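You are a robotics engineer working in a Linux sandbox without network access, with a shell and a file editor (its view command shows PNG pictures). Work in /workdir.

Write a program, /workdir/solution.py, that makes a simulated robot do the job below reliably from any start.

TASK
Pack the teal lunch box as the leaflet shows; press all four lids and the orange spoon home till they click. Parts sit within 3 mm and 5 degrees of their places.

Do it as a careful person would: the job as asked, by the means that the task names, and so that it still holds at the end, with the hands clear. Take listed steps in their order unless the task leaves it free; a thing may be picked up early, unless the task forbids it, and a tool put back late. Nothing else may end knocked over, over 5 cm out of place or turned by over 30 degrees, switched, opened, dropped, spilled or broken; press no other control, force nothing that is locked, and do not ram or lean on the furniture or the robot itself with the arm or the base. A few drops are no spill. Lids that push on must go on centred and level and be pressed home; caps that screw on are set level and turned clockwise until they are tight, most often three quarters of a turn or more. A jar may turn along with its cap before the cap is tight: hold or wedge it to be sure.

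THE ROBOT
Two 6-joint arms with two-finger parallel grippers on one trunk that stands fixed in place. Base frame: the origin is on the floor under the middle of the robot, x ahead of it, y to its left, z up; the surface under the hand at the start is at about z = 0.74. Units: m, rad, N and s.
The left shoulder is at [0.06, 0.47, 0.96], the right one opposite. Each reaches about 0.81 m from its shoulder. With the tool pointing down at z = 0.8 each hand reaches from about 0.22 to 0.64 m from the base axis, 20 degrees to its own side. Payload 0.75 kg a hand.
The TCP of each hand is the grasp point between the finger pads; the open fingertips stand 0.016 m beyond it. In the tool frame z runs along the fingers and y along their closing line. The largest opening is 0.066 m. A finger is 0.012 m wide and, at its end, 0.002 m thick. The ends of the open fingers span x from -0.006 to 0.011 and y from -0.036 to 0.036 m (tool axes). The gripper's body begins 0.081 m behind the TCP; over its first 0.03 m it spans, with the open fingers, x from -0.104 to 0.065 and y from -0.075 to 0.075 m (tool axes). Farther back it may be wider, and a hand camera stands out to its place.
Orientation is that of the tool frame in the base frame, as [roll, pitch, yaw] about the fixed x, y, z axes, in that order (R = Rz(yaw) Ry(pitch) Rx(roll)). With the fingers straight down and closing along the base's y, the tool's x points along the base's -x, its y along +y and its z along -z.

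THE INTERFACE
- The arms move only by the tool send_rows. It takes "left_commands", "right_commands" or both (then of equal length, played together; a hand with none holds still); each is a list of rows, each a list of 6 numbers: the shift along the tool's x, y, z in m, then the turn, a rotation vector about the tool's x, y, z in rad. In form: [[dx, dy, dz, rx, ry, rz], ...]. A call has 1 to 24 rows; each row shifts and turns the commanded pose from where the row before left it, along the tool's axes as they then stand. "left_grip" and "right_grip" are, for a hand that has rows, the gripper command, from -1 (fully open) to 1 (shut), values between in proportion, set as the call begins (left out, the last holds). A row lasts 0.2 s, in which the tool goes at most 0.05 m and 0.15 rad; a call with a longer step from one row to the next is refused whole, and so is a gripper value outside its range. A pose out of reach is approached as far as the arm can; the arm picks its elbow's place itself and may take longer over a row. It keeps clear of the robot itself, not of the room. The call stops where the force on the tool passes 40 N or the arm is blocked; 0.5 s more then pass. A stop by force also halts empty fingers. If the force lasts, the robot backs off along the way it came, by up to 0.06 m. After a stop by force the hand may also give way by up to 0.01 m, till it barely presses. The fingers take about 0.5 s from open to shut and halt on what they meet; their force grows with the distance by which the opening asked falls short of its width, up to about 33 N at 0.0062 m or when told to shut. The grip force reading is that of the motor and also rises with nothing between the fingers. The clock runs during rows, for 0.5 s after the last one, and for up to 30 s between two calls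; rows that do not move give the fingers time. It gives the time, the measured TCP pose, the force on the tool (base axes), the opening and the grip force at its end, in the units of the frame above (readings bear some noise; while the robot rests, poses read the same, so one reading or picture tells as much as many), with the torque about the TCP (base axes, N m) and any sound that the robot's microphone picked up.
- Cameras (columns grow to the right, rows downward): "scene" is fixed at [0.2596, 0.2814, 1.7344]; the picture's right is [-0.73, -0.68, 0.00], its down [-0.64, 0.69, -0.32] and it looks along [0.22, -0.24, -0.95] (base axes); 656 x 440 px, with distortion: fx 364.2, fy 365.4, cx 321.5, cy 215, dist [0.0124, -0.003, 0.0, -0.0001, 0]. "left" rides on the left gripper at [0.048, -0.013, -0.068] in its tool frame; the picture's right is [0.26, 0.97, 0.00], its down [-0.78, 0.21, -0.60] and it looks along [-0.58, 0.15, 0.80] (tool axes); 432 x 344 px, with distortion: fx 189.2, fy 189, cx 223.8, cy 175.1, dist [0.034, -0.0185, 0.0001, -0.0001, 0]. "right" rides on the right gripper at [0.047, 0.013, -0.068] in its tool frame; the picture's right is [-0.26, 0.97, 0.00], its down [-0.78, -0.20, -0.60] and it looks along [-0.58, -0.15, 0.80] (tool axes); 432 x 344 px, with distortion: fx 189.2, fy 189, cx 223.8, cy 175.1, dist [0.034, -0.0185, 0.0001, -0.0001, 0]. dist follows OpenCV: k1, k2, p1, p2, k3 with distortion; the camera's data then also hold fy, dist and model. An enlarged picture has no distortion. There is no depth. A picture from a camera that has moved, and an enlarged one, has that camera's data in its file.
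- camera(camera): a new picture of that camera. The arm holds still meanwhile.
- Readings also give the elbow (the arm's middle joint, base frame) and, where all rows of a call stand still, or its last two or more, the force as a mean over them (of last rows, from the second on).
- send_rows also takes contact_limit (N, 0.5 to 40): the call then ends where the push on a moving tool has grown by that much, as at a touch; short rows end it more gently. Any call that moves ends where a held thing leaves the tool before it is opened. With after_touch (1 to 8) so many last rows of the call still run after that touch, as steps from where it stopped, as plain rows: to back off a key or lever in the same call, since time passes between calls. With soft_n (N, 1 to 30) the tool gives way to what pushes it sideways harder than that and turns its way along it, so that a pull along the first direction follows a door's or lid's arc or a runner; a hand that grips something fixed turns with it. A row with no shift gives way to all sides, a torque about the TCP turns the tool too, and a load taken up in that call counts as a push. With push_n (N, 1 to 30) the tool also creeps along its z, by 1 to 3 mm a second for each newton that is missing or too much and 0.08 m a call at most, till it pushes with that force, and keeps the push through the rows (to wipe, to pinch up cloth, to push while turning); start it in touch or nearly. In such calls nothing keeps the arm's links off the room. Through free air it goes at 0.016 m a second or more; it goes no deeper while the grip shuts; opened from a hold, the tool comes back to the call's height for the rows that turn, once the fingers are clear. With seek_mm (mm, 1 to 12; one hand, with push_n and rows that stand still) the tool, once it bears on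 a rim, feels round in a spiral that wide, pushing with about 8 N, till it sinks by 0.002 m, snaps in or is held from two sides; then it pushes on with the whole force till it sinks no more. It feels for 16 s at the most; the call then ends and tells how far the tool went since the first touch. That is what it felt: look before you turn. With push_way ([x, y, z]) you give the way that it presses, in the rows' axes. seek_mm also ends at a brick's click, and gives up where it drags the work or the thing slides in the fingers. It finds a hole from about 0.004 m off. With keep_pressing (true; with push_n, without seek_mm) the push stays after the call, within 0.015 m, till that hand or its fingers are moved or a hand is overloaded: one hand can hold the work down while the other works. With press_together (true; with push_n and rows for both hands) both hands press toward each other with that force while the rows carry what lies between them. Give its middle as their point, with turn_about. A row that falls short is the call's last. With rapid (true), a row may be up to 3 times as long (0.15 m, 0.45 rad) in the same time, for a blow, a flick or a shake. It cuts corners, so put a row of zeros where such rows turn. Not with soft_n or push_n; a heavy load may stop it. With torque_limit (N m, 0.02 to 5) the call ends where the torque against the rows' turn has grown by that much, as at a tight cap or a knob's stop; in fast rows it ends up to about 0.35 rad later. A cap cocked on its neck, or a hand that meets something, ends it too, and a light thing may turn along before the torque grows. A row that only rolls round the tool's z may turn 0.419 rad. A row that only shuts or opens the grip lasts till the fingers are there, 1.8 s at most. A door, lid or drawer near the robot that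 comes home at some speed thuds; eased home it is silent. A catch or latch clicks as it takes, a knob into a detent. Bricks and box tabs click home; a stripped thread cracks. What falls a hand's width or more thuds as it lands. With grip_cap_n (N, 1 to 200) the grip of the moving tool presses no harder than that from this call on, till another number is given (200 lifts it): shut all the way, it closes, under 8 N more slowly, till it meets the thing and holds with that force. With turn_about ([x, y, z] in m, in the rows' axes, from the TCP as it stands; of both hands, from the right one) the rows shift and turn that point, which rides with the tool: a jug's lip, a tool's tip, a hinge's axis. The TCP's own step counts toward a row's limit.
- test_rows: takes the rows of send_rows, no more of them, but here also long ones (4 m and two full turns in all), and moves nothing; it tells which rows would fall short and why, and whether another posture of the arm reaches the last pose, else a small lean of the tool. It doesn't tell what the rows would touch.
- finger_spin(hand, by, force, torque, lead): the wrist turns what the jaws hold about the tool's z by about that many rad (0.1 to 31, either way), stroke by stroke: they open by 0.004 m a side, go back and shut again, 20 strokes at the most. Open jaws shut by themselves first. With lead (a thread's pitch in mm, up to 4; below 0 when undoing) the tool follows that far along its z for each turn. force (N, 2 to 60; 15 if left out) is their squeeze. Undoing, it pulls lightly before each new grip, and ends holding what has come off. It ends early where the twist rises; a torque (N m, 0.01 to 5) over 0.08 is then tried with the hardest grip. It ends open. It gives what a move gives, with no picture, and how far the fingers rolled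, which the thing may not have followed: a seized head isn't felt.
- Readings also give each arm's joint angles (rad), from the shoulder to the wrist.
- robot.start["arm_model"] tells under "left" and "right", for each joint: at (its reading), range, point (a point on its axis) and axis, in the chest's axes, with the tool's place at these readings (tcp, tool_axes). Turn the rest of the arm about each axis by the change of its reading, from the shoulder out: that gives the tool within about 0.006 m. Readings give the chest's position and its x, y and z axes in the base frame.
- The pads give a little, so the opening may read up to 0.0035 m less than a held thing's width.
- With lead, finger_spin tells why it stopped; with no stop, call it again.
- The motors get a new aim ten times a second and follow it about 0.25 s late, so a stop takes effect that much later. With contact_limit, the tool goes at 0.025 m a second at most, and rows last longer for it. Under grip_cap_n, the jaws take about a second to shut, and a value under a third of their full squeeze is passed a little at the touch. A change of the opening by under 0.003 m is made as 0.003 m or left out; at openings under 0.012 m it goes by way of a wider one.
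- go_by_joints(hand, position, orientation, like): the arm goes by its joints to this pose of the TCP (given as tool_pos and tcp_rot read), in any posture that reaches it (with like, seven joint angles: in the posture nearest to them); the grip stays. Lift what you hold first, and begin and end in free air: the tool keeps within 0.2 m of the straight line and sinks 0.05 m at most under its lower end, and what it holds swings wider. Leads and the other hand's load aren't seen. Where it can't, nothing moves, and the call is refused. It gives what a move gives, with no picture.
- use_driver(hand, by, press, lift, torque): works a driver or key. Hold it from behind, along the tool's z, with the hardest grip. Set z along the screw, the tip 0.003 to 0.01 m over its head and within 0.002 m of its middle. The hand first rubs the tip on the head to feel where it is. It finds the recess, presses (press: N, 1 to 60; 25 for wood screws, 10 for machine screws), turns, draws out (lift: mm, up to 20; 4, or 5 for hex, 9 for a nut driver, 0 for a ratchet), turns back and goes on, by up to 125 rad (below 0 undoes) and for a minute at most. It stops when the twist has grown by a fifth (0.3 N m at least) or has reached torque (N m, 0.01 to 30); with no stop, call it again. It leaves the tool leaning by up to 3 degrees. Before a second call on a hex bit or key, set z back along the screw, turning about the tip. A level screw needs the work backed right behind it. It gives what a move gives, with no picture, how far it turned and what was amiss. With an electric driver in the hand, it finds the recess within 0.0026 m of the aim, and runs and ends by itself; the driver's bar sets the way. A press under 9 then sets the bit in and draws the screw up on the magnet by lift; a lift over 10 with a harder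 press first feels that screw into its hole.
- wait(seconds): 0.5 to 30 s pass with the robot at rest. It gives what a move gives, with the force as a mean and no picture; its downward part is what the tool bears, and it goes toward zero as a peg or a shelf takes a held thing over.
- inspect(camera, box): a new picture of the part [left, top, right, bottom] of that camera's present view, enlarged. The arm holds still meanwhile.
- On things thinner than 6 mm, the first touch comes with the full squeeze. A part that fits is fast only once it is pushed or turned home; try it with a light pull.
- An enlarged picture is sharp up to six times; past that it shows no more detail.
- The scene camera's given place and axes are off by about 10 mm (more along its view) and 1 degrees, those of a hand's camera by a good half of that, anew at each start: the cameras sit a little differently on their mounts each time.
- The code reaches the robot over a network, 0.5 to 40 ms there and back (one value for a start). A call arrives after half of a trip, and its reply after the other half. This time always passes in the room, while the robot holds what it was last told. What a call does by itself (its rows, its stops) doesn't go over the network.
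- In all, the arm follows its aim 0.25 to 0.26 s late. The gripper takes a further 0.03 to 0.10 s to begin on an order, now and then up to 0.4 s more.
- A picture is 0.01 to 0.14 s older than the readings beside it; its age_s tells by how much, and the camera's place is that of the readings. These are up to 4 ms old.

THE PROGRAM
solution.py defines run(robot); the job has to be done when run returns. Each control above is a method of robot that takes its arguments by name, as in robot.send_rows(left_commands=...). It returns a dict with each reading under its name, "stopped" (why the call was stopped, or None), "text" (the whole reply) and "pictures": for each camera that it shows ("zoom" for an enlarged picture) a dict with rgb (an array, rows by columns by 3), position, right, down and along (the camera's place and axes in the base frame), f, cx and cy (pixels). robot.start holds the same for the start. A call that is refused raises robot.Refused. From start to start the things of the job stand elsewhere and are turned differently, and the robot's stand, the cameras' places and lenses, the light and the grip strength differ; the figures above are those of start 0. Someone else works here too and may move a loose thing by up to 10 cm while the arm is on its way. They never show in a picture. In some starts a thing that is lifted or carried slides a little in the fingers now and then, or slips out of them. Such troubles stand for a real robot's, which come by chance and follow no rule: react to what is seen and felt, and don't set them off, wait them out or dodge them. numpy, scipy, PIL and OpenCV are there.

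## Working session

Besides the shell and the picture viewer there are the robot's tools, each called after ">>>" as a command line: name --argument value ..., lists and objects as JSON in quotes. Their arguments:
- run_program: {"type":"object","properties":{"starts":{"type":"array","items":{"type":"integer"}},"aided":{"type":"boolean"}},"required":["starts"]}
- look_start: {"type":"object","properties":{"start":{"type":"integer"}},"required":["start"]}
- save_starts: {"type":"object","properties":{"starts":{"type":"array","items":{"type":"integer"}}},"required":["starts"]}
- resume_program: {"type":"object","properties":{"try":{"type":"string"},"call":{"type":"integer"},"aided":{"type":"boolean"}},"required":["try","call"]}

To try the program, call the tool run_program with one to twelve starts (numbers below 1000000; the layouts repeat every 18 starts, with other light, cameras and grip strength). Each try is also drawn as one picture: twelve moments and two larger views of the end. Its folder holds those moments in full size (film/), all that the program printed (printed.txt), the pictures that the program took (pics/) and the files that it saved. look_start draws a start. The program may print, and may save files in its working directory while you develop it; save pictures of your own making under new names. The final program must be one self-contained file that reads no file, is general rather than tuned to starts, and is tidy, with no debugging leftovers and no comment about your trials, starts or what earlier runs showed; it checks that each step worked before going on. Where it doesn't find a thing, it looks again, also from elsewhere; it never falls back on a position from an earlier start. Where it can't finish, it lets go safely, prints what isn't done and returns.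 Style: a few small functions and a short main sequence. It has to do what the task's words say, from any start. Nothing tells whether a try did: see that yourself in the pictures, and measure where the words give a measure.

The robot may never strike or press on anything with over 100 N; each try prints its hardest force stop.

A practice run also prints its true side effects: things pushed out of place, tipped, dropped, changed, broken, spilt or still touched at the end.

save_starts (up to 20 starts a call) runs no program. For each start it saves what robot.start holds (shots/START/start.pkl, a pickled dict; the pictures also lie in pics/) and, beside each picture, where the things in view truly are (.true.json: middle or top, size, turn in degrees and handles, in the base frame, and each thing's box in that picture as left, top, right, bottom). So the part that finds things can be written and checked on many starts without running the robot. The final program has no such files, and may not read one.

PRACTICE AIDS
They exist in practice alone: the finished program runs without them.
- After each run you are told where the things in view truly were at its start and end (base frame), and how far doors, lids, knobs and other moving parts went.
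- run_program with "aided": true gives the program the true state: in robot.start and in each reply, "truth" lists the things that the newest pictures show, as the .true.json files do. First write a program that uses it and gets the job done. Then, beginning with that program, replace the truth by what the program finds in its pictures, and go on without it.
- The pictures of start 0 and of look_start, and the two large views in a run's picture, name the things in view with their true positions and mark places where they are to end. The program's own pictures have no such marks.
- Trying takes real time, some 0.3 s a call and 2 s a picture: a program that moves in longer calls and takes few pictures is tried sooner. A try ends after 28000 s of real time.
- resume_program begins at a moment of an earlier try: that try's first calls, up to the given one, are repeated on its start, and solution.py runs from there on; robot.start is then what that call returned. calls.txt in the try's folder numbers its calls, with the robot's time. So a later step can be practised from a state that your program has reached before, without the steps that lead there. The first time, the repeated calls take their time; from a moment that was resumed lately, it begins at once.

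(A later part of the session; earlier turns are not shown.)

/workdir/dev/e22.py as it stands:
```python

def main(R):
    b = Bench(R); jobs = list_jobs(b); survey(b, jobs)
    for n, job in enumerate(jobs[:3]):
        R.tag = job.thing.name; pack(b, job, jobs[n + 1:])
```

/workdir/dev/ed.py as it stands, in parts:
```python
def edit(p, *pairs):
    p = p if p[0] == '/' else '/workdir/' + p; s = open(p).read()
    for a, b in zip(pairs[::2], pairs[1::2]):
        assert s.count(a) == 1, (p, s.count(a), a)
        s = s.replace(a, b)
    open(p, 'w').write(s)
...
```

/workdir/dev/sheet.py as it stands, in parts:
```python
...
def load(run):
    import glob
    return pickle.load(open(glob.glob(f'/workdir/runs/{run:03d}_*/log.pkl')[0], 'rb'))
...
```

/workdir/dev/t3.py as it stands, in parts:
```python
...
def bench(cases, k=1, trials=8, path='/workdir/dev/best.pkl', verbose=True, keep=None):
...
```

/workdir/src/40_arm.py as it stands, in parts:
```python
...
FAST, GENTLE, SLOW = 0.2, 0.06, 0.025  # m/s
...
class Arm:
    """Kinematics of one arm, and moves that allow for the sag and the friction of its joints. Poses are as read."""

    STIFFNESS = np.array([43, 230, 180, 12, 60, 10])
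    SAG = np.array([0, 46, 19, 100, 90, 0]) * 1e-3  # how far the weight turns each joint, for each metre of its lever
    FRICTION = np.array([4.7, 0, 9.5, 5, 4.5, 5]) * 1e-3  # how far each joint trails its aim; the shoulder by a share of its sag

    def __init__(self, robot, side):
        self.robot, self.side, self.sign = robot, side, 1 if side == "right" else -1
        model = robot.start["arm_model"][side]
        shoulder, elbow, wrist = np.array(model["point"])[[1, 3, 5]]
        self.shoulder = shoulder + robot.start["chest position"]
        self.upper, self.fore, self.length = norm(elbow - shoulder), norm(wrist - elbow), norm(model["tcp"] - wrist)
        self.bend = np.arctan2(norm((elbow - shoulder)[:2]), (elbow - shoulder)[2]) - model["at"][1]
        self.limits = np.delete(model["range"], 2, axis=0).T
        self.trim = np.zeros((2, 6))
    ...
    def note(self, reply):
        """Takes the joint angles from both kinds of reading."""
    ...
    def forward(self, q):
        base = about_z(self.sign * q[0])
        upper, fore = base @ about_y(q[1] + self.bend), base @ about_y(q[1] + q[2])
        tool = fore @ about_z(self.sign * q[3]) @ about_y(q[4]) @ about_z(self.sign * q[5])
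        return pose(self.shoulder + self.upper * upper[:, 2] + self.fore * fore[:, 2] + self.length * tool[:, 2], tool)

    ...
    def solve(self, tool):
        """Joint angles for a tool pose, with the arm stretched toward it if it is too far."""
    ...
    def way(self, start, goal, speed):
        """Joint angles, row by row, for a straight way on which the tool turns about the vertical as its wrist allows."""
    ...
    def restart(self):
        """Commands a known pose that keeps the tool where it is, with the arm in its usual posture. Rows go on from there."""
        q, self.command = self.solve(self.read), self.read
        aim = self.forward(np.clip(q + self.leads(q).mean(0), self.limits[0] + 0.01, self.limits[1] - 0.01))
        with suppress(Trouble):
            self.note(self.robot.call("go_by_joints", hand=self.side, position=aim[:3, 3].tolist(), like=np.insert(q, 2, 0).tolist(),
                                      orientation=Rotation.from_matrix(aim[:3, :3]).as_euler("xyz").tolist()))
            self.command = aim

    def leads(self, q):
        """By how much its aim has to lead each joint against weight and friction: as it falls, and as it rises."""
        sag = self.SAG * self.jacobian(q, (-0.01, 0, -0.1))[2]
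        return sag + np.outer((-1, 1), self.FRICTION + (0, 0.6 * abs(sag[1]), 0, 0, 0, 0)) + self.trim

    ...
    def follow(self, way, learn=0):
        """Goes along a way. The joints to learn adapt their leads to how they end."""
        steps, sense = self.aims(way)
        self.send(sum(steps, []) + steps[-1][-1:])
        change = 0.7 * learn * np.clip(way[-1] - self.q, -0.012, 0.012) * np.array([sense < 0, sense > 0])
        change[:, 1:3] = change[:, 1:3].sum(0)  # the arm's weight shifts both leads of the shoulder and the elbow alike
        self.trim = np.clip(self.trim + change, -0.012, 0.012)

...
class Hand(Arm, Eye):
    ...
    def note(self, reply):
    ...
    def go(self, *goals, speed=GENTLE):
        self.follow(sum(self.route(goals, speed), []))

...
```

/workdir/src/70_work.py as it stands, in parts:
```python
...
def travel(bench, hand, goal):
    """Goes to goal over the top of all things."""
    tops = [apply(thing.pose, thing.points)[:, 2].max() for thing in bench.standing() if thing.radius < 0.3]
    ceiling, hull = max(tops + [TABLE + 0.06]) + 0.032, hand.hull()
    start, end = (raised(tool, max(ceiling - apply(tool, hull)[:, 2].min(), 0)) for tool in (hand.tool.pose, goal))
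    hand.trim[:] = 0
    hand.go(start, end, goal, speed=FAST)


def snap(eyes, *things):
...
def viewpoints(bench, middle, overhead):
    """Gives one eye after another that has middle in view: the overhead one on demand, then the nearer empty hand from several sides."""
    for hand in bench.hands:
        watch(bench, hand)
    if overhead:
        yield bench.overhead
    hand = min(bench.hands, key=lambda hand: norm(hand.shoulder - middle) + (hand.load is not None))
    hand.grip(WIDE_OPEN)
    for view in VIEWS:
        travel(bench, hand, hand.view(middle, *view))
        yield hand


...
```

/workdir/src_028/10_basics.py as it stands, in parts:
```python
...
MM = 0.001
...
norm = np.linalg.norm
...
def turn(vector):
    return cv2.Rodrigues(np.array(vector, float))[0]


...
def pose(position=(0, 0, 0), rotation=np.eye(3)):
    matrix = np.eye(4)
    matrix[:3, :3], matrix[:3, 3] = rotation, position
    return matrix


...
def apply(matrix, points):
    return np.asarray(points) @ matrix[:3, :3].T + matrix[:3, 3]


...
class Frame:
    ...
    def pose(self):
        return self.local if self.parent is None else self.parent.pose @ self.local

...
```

```bash
cd /workdir && cat runs/032_start21/log.txt
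```

```text
[8 17 15] fresh [0.93 0.78 0.63] centre [  1.57   6.1  -11.14  -0.02   5.42   1.57] mm [-0.01  1.6  -0.12] half [ 20.71 -19.34]
[12 29 25] fresh [0.93 0.78 0.  ] centre [-0.22  5.53 -9.75  1.86  3.45 -2.16] mm [ 0.82  0.64 -0.3 ] half [14.44 -5.31]
[16 42 37] fresh [1.05 0.55 0.63] centre [ -1.33   4.55 -11.17  -3.41   5.94   7.62] mm [ 0.91 -0.69  0.51] half [15.7  -3.96]
[51 145 125] used [0.93 0.78 0.63] centre [  0.6    6.28 -11.22  -0.47   3.31   4.76] mm [ 0.73  1.   -0.1 ] half [14.83 -6.88]
[55 157 135] used [0.93 0.78 0.  ] centre [  0.23   8.48 -17.76   1.87   9.67  -2.44] mm [1.07 1.05 0.35] half [14.62 -7.3 ]
[59 169 146] used [1.05 0.55 0.63] centre [ -1.66   9.11 -15.93   1.27   2.25   1.44] mm [ 1.86 -0.04 -0.01] half [ 16.67 -10.67]
[64 178 153] again [0.93 0.78 0.63] centre [-0.99  3.24 -3.23  5.69 -1.26 -2.2 ] mm [ 0.71  0.3  -0.32] half [ 16.65 -11.12]
[68 190 163] again [0.93 0.78 0.  ] centre [-0.92  0.3   0.05  0.14 -2.12 -0.36] mm [ 0.56 -0.31 -0.15] half [13.08 -4.18]
[72 202 173] again [1.05 0.55 0.63] centre [  0.24   6.93 -11.4   -5.05   3.54   5.61] mm [ 0.7  -0.   -1.03] half [14.64 -3.91]
[72 202 173] cpu 2.138350471
```

```bash
cd /workdir && ./p <<'EOF'
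from w import *
for run in ('030_start21', '030_start34', '030_start22'):
    L = pickle.load(open(f'/workdir/runs/{run}/log.pkl', 'rb'))
    class F: start = L[0][2]
    h = Arm(F, 'right'); cmd = h.command; rows = 0; out = []
    for i, (nm, kw, r, _) in enumerate(L):
        if nm == 'go_by_joints' and kw['hand'] == 'right': cmd = pose(kw['position'], Rotation.from_euler('xyz', kw['orientation']).as_matrix()); rows = 0
        if 'right_commands' not in kw: continue
        a0 = h.solve(cmd)
        for row in kw['right_commands']: cmd = cmd @ pose(row[:3], turn(row[3:])); rows += 1
        q0 = h.q; h.note(r); a = h.solve(cmd)
        res = a - h.q - h.leads(h.q).mean(0); w = lambda q: norm(apply(h.forward(q), (0, 0, -h.length)) - h.shoulder)
        if h.q[2] < 1.05: out.append((i + 1, rows, (w(h.q + res) - w(h.q)) / MM))
    out = np.array(out); print(run, ' | '.join('%d %d %.1f' % tuple(c.mean(0)) for c in np.array_split(out, len(out) // 9)))
EOF
```

```text
030_start21 67 196 0.8 | 80 292 1.4 | 92 329 1.4 | 104 409 2.3 | 114 517 3.1 | 124 602 1.8 | 138 680 1.3 | 150 728 1.9 | 161 827 3.2 | 171 929 2.4 | 181 1027 3.4 | 191 1147 4.1 | 200 1225 3.8 | 210 1313 4.0 | 220 1398 3.9 | 229 1475 3.3 | 239 1563 3.5 | 249 1646 2.6
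030_start34 100 337 1.4 | 163 644 1.0 | 177 703 1.4 | 192 807 2.2 | 208 902 0.7
030_start22 68 198 1.6 | 111 428 1.3 | 125 167 0.6 | 141 55 -0.1 | 156 72 0.8 | 203 257 1.9 | 217 339 0.5 | 230 434 0.6 | 243 135 0.5 | 258 117 0.3 | 272 210 0.2 | 296 206 -0.3 | 334 314 -0.6 | 346 72 0.7 | 358 150 1.1 | 371 141 0.4 | 385 92 0.8 | 398 48 0.5 | 420 108 0.4 | 461 285 0.5
```

```bash
cd /workdir && ./p <<'EOF'
from ed import *
edit('src/70_work.py', '''    hand.trim[:] = 0
    hand.go(start, end, goal, speed=FAST)
''', '''    hand.trim[:] = 0
    hand.go(start, end, goal, speed=FAST)
    hand.restart()
''')
edit('src/80_jobs.py', '''    for hand in bench.hands:
        hand.restart()
''', '')
edit('src/40_arm.py', 'np.clip(way[-1] - self.q, -0.012, 0.012)', 'np.clip(way[-1] - self.q, -self.TRIM / 2, self.TRIM / 2)',
 'np.clip(self.trim + change, -0.012, 0.012)', 'np.clip(self.trim + change, -self.TRIM, self.TRIM)',
 '''the shoulder by a share of its sag
''', '''the shoulder by a share of its sag
    TRIM = np.array([14, 22, 36, 16, 16, 16]) * 1e-3  # how much may be learnt on top of these
''', '''        """Commands a known pose that keeps the tool where it is, with the arm in its usual posture. Rows go on from there."""
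''', '''        """Commands a known pose that keeps the tool where it is, with the arm in its usual posture: the sum of many rows drifts."""
''')
EOF
./mk dev/e22.py
```

```text
(no output)
```

>>> run_program --starts '[40,34,21,22,39,52]' --aided true

```text
start 40: the program ran to its end; ended at 314 s after 190 calls; force stops 0; side effects: none; picture: runs/033_start40/film.png
truly, at the start (base frame, m): teal lunch box middle [0.501, 0.148, 0.769], turned -34.0 degrees; long divider middle [0.498, -0.137, 0.767], turned -89.0 degrees; short divider middle [0.553, -0.076, 0.767], turned -89.0 degrees; short divider middle [0.556, -0.196, 0.767], turned -89.0 degrees; green guacamole pot middle [0.587, 0.34, 0.764], turned -4.0 degrees; red salsa pot middle [0.588, 0.488, 0.764], turned 21.0 degrees; yellow queso pot middle [0.57, 0.41, 0.764], turned 0.0 degrees; foil burrito middle [0.4, 0.455, 0.762], turned -90.0 degrees; foil burrito middle [0.325, 0.455, 0.762], turned -90.0 degrees; blue ice pack middle [0.315, 0.342, 0.766], turned 0.0 degrees; mandarin middle [0.402, 0.342, 0.762], turned 0.0 degrees; green pot lid middle [0.486, 0.41, 0.749], turned 0.0 degrees; red pot lid middle [0.486, 0.334, 0.749], turned 0.0 degrees; yellow pot lid middle [0.486, 0.486, 0.749], turned 0.0 degrees; lunch box lid middle [0.335, -0.141, 0.757], turned -89.0 degrees; orange spoon middle [0.454, -0.139, 0.749], turned -89.0 degrees
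truly, at the end (base frame, m): teal lunch box middle [0.33, 0.127, 0.769], turned -80.0 degrees; long divider middle [0.341, 0.129, 0.767], turned -80.0 degrees; short divider middle [0.305, 0.084, 0.767], turned -171.0 degrees; short divider middle [0.3, 0.116, 0.767], turned -171.0 degrees; green guacamole pot middle [0.587, 0.34, 0.764], turned -4.0 degrees; red salsa pot middle [0.588, 0.488, 0.764], turned 21.0 degrees; yellow queso pot middle [0.57, 0.41, 0.764], turned 0.0 degrees; foil burrito middle [0.4, 0.455, 0.762], turned -90.0 degrees; foil burrito middle [0.325, 0.455, 0.762], turned -90.0 degrees; blue ice pack middle [0.315, 0.342, 0.766], turned 0.0 degrees; mandarin middle [0.402, 0.342, 0.762], turned 0.0 degrees; green pot lid middle [0.486, 0.41, 0.749], turned 0.0 degrees; red pot lid middle [0.486, 0.334, 0.749], turned 0.0 degrees; yellow pot lid middle [0.486, 0.486, 0.749], turned 0.0 degrees; lunch box lid middle [0.333, -0.141, 0.757], turned -89.0 degrees; orange spoon middle [0.452, -0.139, 0.749], turned -89.0 degrees

start 34: the program ran to its end; ended at 428 s after 262 calls; force stops 0; side effects: none; picture: runs/033_start34/film.png
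truly, at the start (base frame, m): teal lunch box middle [0.475, 0.145, 0.769], turned -90.0 degrees; long divider middle [0.522, -0.129, 0.767], turned -91.0 degrees; short divider middle [0.58, -0.07, 0.767], turned -91.0 degrees; short divider middle [0.577, -0.19, 0.767], turned -91.0 degrees; green guacamole pot middle [0.594, 0.323, 0.764], turned 1.0 degrees; red salsa pot middle [0.591, 0.475, 0.764], turned 1.0 degrees; yellow queso pot middle [0.592, 0.399, 0.764], turned 1.0 degrees; foil burrito middle [0.422, 0.441, 0.762], turned -89.0 degrees; foil burrito middle [0.347, 0.44, 0.762], turned -89.0 degrees; blue ice pack middle [0.339, 0.327, 0.766], turned 1.0 degrees; mandarin middle [0.426, 0.328, 0.762], turned 1.0 degrees; green pot lid middle [0.508, 0.398, 0.749], turned 1.0 degrees; red pot lid middle [0.51, 0.322, 0.749], turned 1.0 degrees; yellow pot lid middle [0.507, 0.474, 0.749], turned 1.0 degrees; lunch box lid middle [0.359, -0.125, 0.757], turned -91.0 degrees; orange spoon middle [0.478, -0.128, 0.749], turned -91.0 degrees
truly, at the end (base frame, m): teal lunch box middle [0.382, 0.15, 0.769], turned -74.0 degrees; long divider middle [0.393, 0.153, 0.767], turned -74.0 degrees; short divider middle [0.361, 0.105, 0.767], turned -164.0 degrees; short divider middle [0.352, 0.135, 0.767], turned -164.0 degrees; green guacamole pot middle [0.594, 0.323, 0.764], turned 1.0 degrees; red salsa pot middle [0.591, 0.475, 0.764], turned 1.0 degrees; yellow queso pot middle [0.592, 0.399, 0.764], turned 1.0 degrees; foil burrito middle [0.422, 0.441, 0.762], turned -89.0 degrees; foil burrito middle [0.347, 0.44, 0.762], turned -89.0 degrees; blue ice pack middle [0.339, 0.327, 0.766], turned 1.0 degrees; mandarin middle [0.426, 0.328,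 0.762], turned 1.0 degrees; green pot lid middle [0.508, 0.398, 0.749], turned 1.0 degrees; red pot lid middle [0.51, 0.322, 0.749], turned 1.0 degrees; yellow pot lid middle [0.507, 0.474, 0.749], turned 1.0 degrees; lunch box lid middle [0.358, -0.125, 0.757], turned -91.0 degrees; orange spoon middle [0.477, -0.128, 0.749], turned -91.0 degrees

start 21: the program ran to its end; ended at 383 s after 209 calls; force stops 0; side effects: none; picture: runs/033_start21/film.png
truly, at the start (base frame, m): teal lunch box middle [0.532, 0.136, 0.769], turned -93.0 degrees; long divider middle [0.57, -0.142, 0.767], turned -87.0 degrees; short divider middle [0.624, -0.079, 0.767], turned -87.0 degrees; short divider middle [0.63, -0.199, 0.767], turned -87.0 degrees; green guacamole pot middle [0.624, 0.324, 0.764], turned -1.0 degrees; red salsa pot middle [0.626, 0.475, 0.764], turned -1.0 degrees; yellow queso pot middle [0.625, 0.4, 0.764], turned -1.0 degrees; foil burrito middle [0.455, 0.447, 0.762], turned -91.0 degrees; foil burrito middle [0.38, 0.448, 0.762], turned -91.0 degrees; blue ice pack middle [0.36, 0.32, 0.766], turned -150.0 degrees; mandarin middle [0.456, 0.334, 0.762], turned -1.0 degrees; green pot lid middle [0.541, 0.401, 0.749], turned -1.0 degrees; red pot lid middle [0.54, 0.325, 0.749], turned -1.0 degrees; yellow pot lid middle [0.542, 0.477, 0.749], turned -1.0 degrees; lunch box lid middle [0.408, -0.15, 0.757], turned -87.0 degrees; orange spoon middle [0.526, -0.144, 0.749], turned -87.0 degrees
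truly, at the end (base frame, m): teal lunch box middle [0.389, 0.115, 0.769], turned -79.0 degrees; long divider middle [0.399, 0.116, 0.767], turned -79.0 degrees; short divider middle [0.364, 0.071, 0.767], turned -169.0 degrees; short divider middle [0.358, 0.103, 0.767], turned -169.0 degrees; green guacamole pot middle [0.624, 0.324, 0.764], turned -1.0 degrees; red salsa pot middle [0.626, 0.475, 0.764], turned -1.0 degrees; yellow queso pot middle [0.625, 0.4, 0.764], turned -1.0 degrees; foil burrito middle [0.455, 0.447, 0.762], turned -91.0 degrees; foil burrito middle [0.38, 0.448, 0.762], turned -91.0 degrees; blue ice pack middle [0.36, 0.32, 0.766], turned -150.0 degrees; mandarin middle [0.456, 0.334, 0.762], turned -1.0 degrees; green pot lid middle [0.541, 0.401, 0.749], turned -1.0 degrees; red pot lid middle [0.54, 0.325, 0.749], turned -1.0 degrees; yellow pot lid middle [0.542, 0.477, 0.749], turned -1.0 degrees; lunch box lid middle [0.375, -0.159, 0.757], turned -87.0 degrees; orange spoon middle [0.495, -0.153, 0.749], turned -88.0 degrees

start 22: the program ran to its end; ended at 420 s after 241 calls; force stops 0; side effects: none; picture: runs/033_start22/film.png
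truly, at the start (base frame, m): teal lunch box middle [0.501, 0.148, 0.769], turned -34.0 degrees; long divider middle [0.498, -0.137, 0.767], turned -89.0 degrees; short divider middle [0.553, -0.076, 0.767], turned -89.0 degrees; short divider middle [0.556, -0.196, 0.767], turned -89.0 degrees; green guacamole pot middle [0.587, 0.34, 0.764], turned -4.0 degrees; red salsa pot middle [0.588, 0.488, 0.764], turned 21.0 degrees; yellow queso pot middle [0.57, 0.41, 0.764], turned 0.0 degrees; foil burrito middle [0.4, 0.455, 0.762], turned -90.0 degrees; foil burrito middle [0.325, 0.455, 0.762], turned -90.0 degrees; blue ice pack middle [0.315, 0.342, 0.766], turned 0.0 degrees; mandarin middle [0.402, 0.342, 0.762], turned 0.0 degrees; green pot lid middle [0.486, 0.41, 0.749], turned 0.0 degrees; red pot lid middle [0.486, 0.334, 0.749], turned 0.0 degrees; yellow pot lid middle [0.486, 0.486, 0.749], turned 0.0 degrees; lunch box lid middle [0.335, -0.141, 0.757], turned -89.0 degrees; orange spoon middle [0.454, -0.139, 0.749], turned -89.0 degrees
truly, at the end (base frame, m): teal lunch box middle [0.342, 0.12, 0.769], turned -86.0 degrees; long divider middle [0.353, 0.12, 0.767], turned -86.0 degrees; short divider middle [0.313, 0.08, 0.767], turned -176.0 degrees; short divider middle [0.311, 0.111, 0.767], turned -176.0 degrees; green guacamole pot middle [0.587, 0.34, 0.764], turned -4.0 degrees; red salsa pot middle [0.588, 0.488, 0.764], turned 21.0 degrees; yellow queso pot middle [0.57, 0.41, 0.764], turned 0.0 degrees; foil burrito middle [0.4, 0.455, 0.762], turned -90.0 degrees; foil burrito middle [0.325, 0.455, 0.762], turned -90.0 degrees; blue ice pack middle [0.315, 0.342, 0.766], turned 0.0 degrees; mandarin middle [0.402, 0.342, 0.762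], turned 0.0 degrees; green pot lid middle [0.486, 0.41, 0.749], turned 0.0 degrees; red pot lid middle [0.486, 0.334, 0.749], turned 0.0 degrees; yellow pot lid middle [0.486, 0.486, 0.749], turned 0.0 degrees; lunch box lid middle [0.334, -0.141, 0.757], turned -89.0 degrees; orange spoon middle [0.453, -0.138, 0.749], turned -89.0 degrees

start 39: the program ran to its end; ended at 373 s after 220 calls; force stops 0; side effects: none; picture: runs/033_start39/film.png
truly, at the start (base frame, m): teal lunch box middle [0.532, 0.136, 0.769], turned -93.0 degrees; long divider middle [0.57, -0.142, 0.767], turned -87.0 degrees; short divider middle [0.624, -0.079, 0.767], turned -87.0 degrees; short divider middle [0.63, -0.199, 0.767], turned -87.0 degrees; green guacamole pot middle [0.624, 0.324, 0.764], turned -1.0 degrees; red salsa pot middle [0.626, 0.475, 0.764], turned -1.0 degrees; yellow queso pot middle [0.625, 0.4, 0.764], turned -1.0 degrees; foil burrito middle [0.455, 0.447, 0.762], turned -91.0 degrees; foil burrito middle [0.38, 0.448, 0.762], turned -91.0 degrees; blue ice pack middle [0.36, 0.32, 0.766], turned -150.0 degrees; mandarin middle [0.456, 0.334, 0.762], turned -1.0 degrees; green pot lid middle [0.541, 0.401, 0.749], turned -1.0 degrees; red pot lid middle [0.54, 0.325, 0.749], turned -1.0 degrees; yellow pot lid middle [0.542, 0.477, 0.749], turned -1.0 degrees; lunch box lid middle [0.408, -0.15, 0.757], turned -87.0 degrees; orange spoon middle [0.526, -0.144, 0.749], turned -87.0 degrees
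truly, at the end (base frame, m): teal lunch box middle [0.373, 0.11, 0.769], turned -88.0 degrees; long divider middle [0.383, 0.11, 0.767], turned -88.0 degrees; short divider middle [0.341, 0.071, 0.767], turned -179.0 degrees; short divider middle [0.341, 0.103, 0.767], turned -179.0 degrees; green guacamole pot middle [0.624, 0.324, 0.764], turned -1.0 degrees; red salsa pot middle [0.626, 0.475, 0.764], turned -1.0 degrees; yellow queso pot middle [0.625, 0.4, 0.764], turned -1.0 degrees; foil burrito middle [0.455, 0.447, 0.762], turned -91.0 degrees; foil burrito middle [0.38, 0.448, 0.762], turned -91.0 degrees; blue ice pack middle [0.36, 0.32, 0.766], turned -150.0 degrees; mandarin middle [0.456, 0.334, 0.762], turned -1.0 degrees; green pot lid middle [0.541, 0.401, 0.749], turned -1.0 degrees; red pot lid middle [0.54, 0.325, 0.749], turned -1.0 degrees; yellow pot lid middle [0.542, 0.477, 0.749], turned -1.0 degrees; lunch box lid middle [0.388, -0.154, 0.757], turned -88.0 degrees; orange spoon middle [0.507, -0.15, 0.749], turned -88.0 degrees

start 52: the program ran to its end; ended at 379 s after 219 calls; force stops 0; side effects: none; picture: runs/033_start52/film.png
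truly, at the start (base frame, m): teal lunch box middle [0.475, 0.145, 0.769], turned -90.0 degrees; long divider middle [0.522, -0.129, 0.767], turned -91.0 degrees; short divider middle [0.58, -0.07, 0.767], turned -91.0 degrees; short divider middle [0.577, -0.19, 0.767], turned -91.0 degrees; green guacamole pot middle [0.594, 0.323, 0.764], turned 1.0 degrees; red salsa pot middle [0.591, 0.475, 0.764], turned 1.0 degrees; yellow queso pot middle [0.592, 0.399, 0.764], turned 1.0 degrees; foil burrito middle [0.422, 0.441, 0.762], turned -89.0 degrees; foil burrito middle [0.347, 0.44, 0.762], turned -89.0 degrees; blue ice pack middle [0.339, 0.327, 0.766], turned 1.0 degrees; mandarin middle [0.426, 0.328, 0.762], turned 1.0 degrees; green pot lid middle [0.508, 0.398, 0.749], turned 1.0 degrees; red pot lid middle [0.51, 0.322, 0.749], turned 1.0 degrees; yellow pot lid middle [0.507, 0.474, 0.749], turned 1.0 degrees; lunch box lid middle [0.359, -0.125, 0.757], turned -91.0 degrees; orange spoon middle [0.478, -0.128, 0.749], turned -91.0 degrees
truly, at the end (base frame, m): teal lunch box middle [0.366, 0.147, 0.769], turned -79.0 degrees; long divider middle [0.377, 0.149, 0.767], turned -79.0 degrees; short divider middle [0.342, 0.104, 0.767], turned -169.0 degrees; short divider middle [0.336, 0.135, 0.767], turned -169.0 degrees; green guacamole pot middle [0.594, 0.323, 0.764], turned 1.0 degrees; red salsa pot middle [0.591, 0.475, 0.764], turned 1.0 degrees; yellow queso pot middle [0.592, 0.399, 0.764], turned 1.0 degrees; foil burrito middle [0.422, 0.441, 0.762], turned -89.0 degrees; foil burrito middle [0.347, 0.44, 0.762], turned -89.0 degrees; blue ice pack middle [0.339, 0.327, 0.766], turned 1.0 degrees; mandarin middle [0.426, 0.328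, 0.762], turned 1.0 degrees; green pot lid middle [0.508, 0.398, 0.749], turned 1.0 degrees; red pot lid middle [0.51, 0.322, 0.749], turned 1.0 degrees; yellow pot lid middle [0.507, 0.474, 0.749], turned 1.0 degrees; lunch box lid middle [0.361, -0.125, 0.757], turned -91.0 degrees; orange spoon middle [0.48, -0.128, 0.749], turned -91.0 degrees
```

```bash
cd /workdir && ./tr 033
```

```text
== 033_start21 [210 383 412] 
== 033_start22 [242 420 462] 
== 033_start34 [263 428 455] 44 long divider|the teal lunch box is not where it was; 143 short divider|no grip reaches both the thing and its place; 
== 033_start39 [221 373 412] 
== 033_start40 [191 314 367] 
== 033_start52 [220 379 427] 138 short divider|did not go down on to its seat; 
```

```bash
cd /workdir && ./lg 033_start21 95 185 -v | grep -v "swoop travel\|in hand" | cut -c1-150; ./p <<'EOF'
from w import *
L = pickle.load(open('/workdir/runs/033_start21/log.pkl', 'rb')); last = None
for i, (nm, kw, r, _) in enumerate(L):
    c = [x['centre'][:2] for x in r.get('truth') or [] if x['name'] in ('grey drying tray',)]
    if c and c[0] != last: print(i + 1, nm, c[0], r.get('right_force')); last = c[0]
EOF
```

```text
96 lower True [0.2 -0.5 1.9 -0.2 0.3 0]
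98 look l [0 0.2 0.1 0 -0.1 0] r [-0.1 -0.5 -0.3 0.3 -0.1 -0.2] tealunbox:.67/219 londiv:.86/60
100 grip r 13 -> 13.8 0
103 grip r 65.9 -> 65.8 0.1
105 look l [0 -0.4 -0.1 0 -0.1 0] r [-0.2 0.4 0.5 -0.3 0 0] tealunbox:.69/285 londiv:.87/78
105 END long divider [1.7 0 0] done true [0.1 10.2 -2] yaw 0 tilt [0] map-true [-1.5 1.3 0.4]
105 choose_stand -> (array([391, 139.3]), -78, None) cpu 1.5
105 fetch short divider
105 choose_grip -> ('[16 0 33.4] [-43 -5 180]', '[-43 0 180]') cpu 0.2
106 grip r 65.9 -> 65.8 0
109 look r [5.2 -3.4 1.9 -0.6 0.2 -0.1] shodiv:.78/32 shodiv:.85/23
111 swoop 2 [0.2 0.8 1.4 0.3 -0.8 0] dq [5.6 -6 -8]
112 look r [-0.7 0.2 -4.7 0.8 0 0.2] shodiv:.78/51 shodiv:.24/13
114 swoop 2 [0.7 -0.2 -0.4 0.1 -0.9 0.3] dq [1.8 -2 -10.5]
115 grip r 20 -> 20.9 0.1
117 lower True [-0.5 0.1 -1.2 0.1 -0.3 0.3]
118 grip r 0 -> 1.8 33
120 deliver short divider
120 choose_seat -> (180, np.float64(6.6)) cpu 0
124 look l [-0.2 0.1 0.3 -0.1 -0.1 -0.1] r [2.9 -0.9 4.6 -2.5 0 -1.1] tealunbox:.75/250 shodiv:.76/84 shodiv:.14/46
124 choose_seat -> (180, np.float64(9.3)) cpu 0
126 swoop 2 [-0.4 -0.6 1.2 1.2 -0.3 0.1] dq [-6.1 -12.8 6.9]
128 look l [-0.1 0.1 0.1 -0.1 0 0] r [0.1 -0.6 -0.1 0 -0.2 0.2] tealunbox:.77/240 shodiv:.83/84 shodiv:.30/33
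130 swoop 2 [1.3 0.2 1 0.8 -0.2 -0.5] dq [1.2 3.1 -0.1]
131 swoop 1 [0 -0.1 -0.9 0.5 -0.1 -0.3] dq [1.9 3.2 -3.4]
133 look l [-0.1 0.2 0.1 0 0 0] r [0.1 -0.2 0 0 0 0] tealunbox:.77/239 shodiv:.86/84 shodiv:.06/13
135 lower True [2.2 -2.5 0.3 -0.6 0.3 -0.3]
136 wriggle [1 -0.8 0.1 -1.2 0.4 -0.6]
139 lower True [0.4 0.8 1.7 -0.5 0.1 -0.3]
141 look l [-0.1 -0.1 0.1 0 0 0] r [0.5 0.4 -0.5 -0.4 -0.3 -0.3] tealunbox:.79/178 shodiv:.50/34
143 grip r 13 -> 13.8 0.1
146 grip r 65.9 -> 66 0.2
148 look l [-0.3 0 -0.1 0 0 0.1] r [-0.3 0.1 0.6 0.3 0.2 -0.2] tealunbox:.81/236 shodiv:.77/43
148 END short divider [1.6 0 0] done true [5.9 -32.7 -2] yaw -90 tilt [3, 0] map-true [1.6 1 0.4]
148 choose_stand -> (array([390.3, 141.3]), -79, None) cpu 1.5
148 fetch short divider
148 choose_grip -> ('[16 0 32.8] [-35 -16 180]', '[-35 0 180]') cpu 0.2
149 grip r 65.9 -> 66 0.1
152 look r [-5.2 9.5 -8.1 -0.4 0.7 -0.7] shodiv:.87/49
154 swoop 2 [-1.4 0.1 0.3 0.3 -0.5 0.1] dq [7.1 -7.2 -8.4]
155 look r [-0.2 0.3 1.5 0 -0.1 0.1] shodiv:.81/48
159 swoop 4 [-1.1 2.6 0.4 0.5 -0.6 0.2] dq [7.9 -6.8 -7.3]
160 swoop 1 [0.4 -0.3 -0.3 0.5 -0.6 0] dq [10.2 -7.5 -11.1]
161 grip r 20 -> 20 0
162 lower True [-0.5 0.3 -0.6 0.2 0.3 0.2]
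163 grip r 0 -> 2.1 33.1
166 deliver short divider
166 choose_seat -> (180, np.float64(3.6)) cpu 0
170 look l [0.4 -0.2 0 0.1 0 0.1] r [0.7 0.6 -0.8 0.1 0.1 0.3] tealunbox:.78/245 shodiv:.81/86 shodiv:.69/89
170 choose_seat -> (180, np.float64(3.1)) cpu 0
172 swoop 2 [1.3 1.2 0.8 1.3 -0.5 -0.1] dq [-3.6 -8 2]
174 look l [0.1 0 0.2 0 -0.1 0.1] r [0.3 -0.2 0.1 0 0 -0.1] tealunbox:.74/250 shodiv:.84/82 shodiv:.82/90
176 swoop 2 [0.2 1.4 0.2 1.2 0.1 -0.8] dq [6.4 1.6 7.9]
177 swoop 1 [-1.2 -0.5 -0.3 1.1 0.3 -0.8] dq [8.1 -1.8 7.9]
178 swoop 1 [0.6 -1.3 -0.1 1.2 0.1 -1.1] dq [4.1 -2.1 13.5]
180 swoop 2 [-0.7 0.1 -0.7 0.5 -0.1 0] dq [1.4 -2 -4.3]
182 look l [0 0 0.1 0 0 0] r [0.1 0.1 -0.1 0.1 0.1 0.1] tealunbox:.75/230 shodiv:.84/73 shodiv:.90/90
184 swoop 2 [0.3 2.3 0.3 1.5 0 -1] dq [4.9 -0.5 13.5]
```

```bash
cd /workdir && ./lg 033_start34 25 60 | cut -c1-170; ./lg 033_start34 135 200 | grep -v "look\|in box" | cut -c1-170
```

```text
25 look l [-4.4 0 -3.5 1.4 0.5 0.5] tealunbox:.88/156
26 look s [0 0 -0.2 0 0 -0.1] tealunbox:.72/94
26 look s [0.1 -0.1 0.4 0 0 0] tealunbox:.70/94
26 seek -> True cpu 1.5
30 look r [0.2 -2.1 -4.2 1 1.6 1.5] tealunbox:.80/50
30 look r [-0.1 0 -0.1 0 0.1 0.1] tealunbox:.80/50
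30 look r [-0.2 -0.1 -0.1 -0.1 0.3 0.1] tealunbox:.78/50
30 seek -> True cpu 4.9
31 look l [0.2 0.1 -0.1 0 -0.1 0.9] tealunbox:.87/168
32 look r [-0.1 0.3 0 0 0 0] tealunbox:.91/81
32 choose_stand -> (array([439.4, 133.2]), -91, ('left', '[75 -77.5 48] [0 0 0]', array([331.4, 133.2]), -79)) cpu 1.8
35 look r [1.1 -2.3 -0.1 0 0 0.1] tealunbox:.83/153
39 look l [0 0 0 0 0 0]
44 TROUBLE long divider: the teal lunch box is not where it was
46 take_stock
49 find_again teal lunch box
50 look s [0.1 0.1 0.9 0 0 0]
50 look s [-0.1 0 -0.6 0 0 0] tealunbox:.84/106
50 seek -> True cpu 2.3
51 look s [-0.1 0 0.7 0 0 0] tealunbox:.82/175
52 look s [-0.1 -0.1 -1.5 0 0 0] tealunbox:.91/41
53 look s [-0.1 0 1.4 0 0 0] tealunbox:.96/95
53 choose_stand -> (array([468.2, 121.5]), -90, ('left', '[35 -77.5 48] [0 0 0]', array([324.2, 129.5]), -84)) cpu 1.8
57 look l [-6.9 -13.6 -7.6 -1.3 -1 -1.3] tealunbox:.66/50
60 look l [0.8 0 -0.6 0.2 -0.1 0.2] tealunbox:.69/53
140 find_again teal lunch box
143 seek -> True cpu 2.7
143 fetch short divider
143 TROUBLE short divider: no grip reaches both the thing and its place
145 take_stock
148 find_again short divider
152 seek -> True cpu 0.4
152 choose_stand -> (array([332.9, 136.8]), -80, ('left', '[75 -77.5 48] [0 0 0]', array([344.9, 136.8]), -74)) cpu 1.5
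165 lower True [0.3 0.6 -1 -0.1 -0.1 0.1]
166 grip l 0 -> 2.7 31.9
172 find_again teal lunch box
175 seek -> True cpu 2.6
175 fetch short divider
175 choose_grip -> ('[-16 0 33.3] [-43 0 0]', '[-43 0 0]') cpu 0.2
186 lower True [0 -0.3 -0.3 -0.2 -0.1 0]
187 grip r 0 -> 1.9 32.3
188 deliver short divider
188 choose_seat -> (0, np.float64(5.7)) cpu 0
192 choose_seat -> (0, np.float64(7.7)) cpu 0
```

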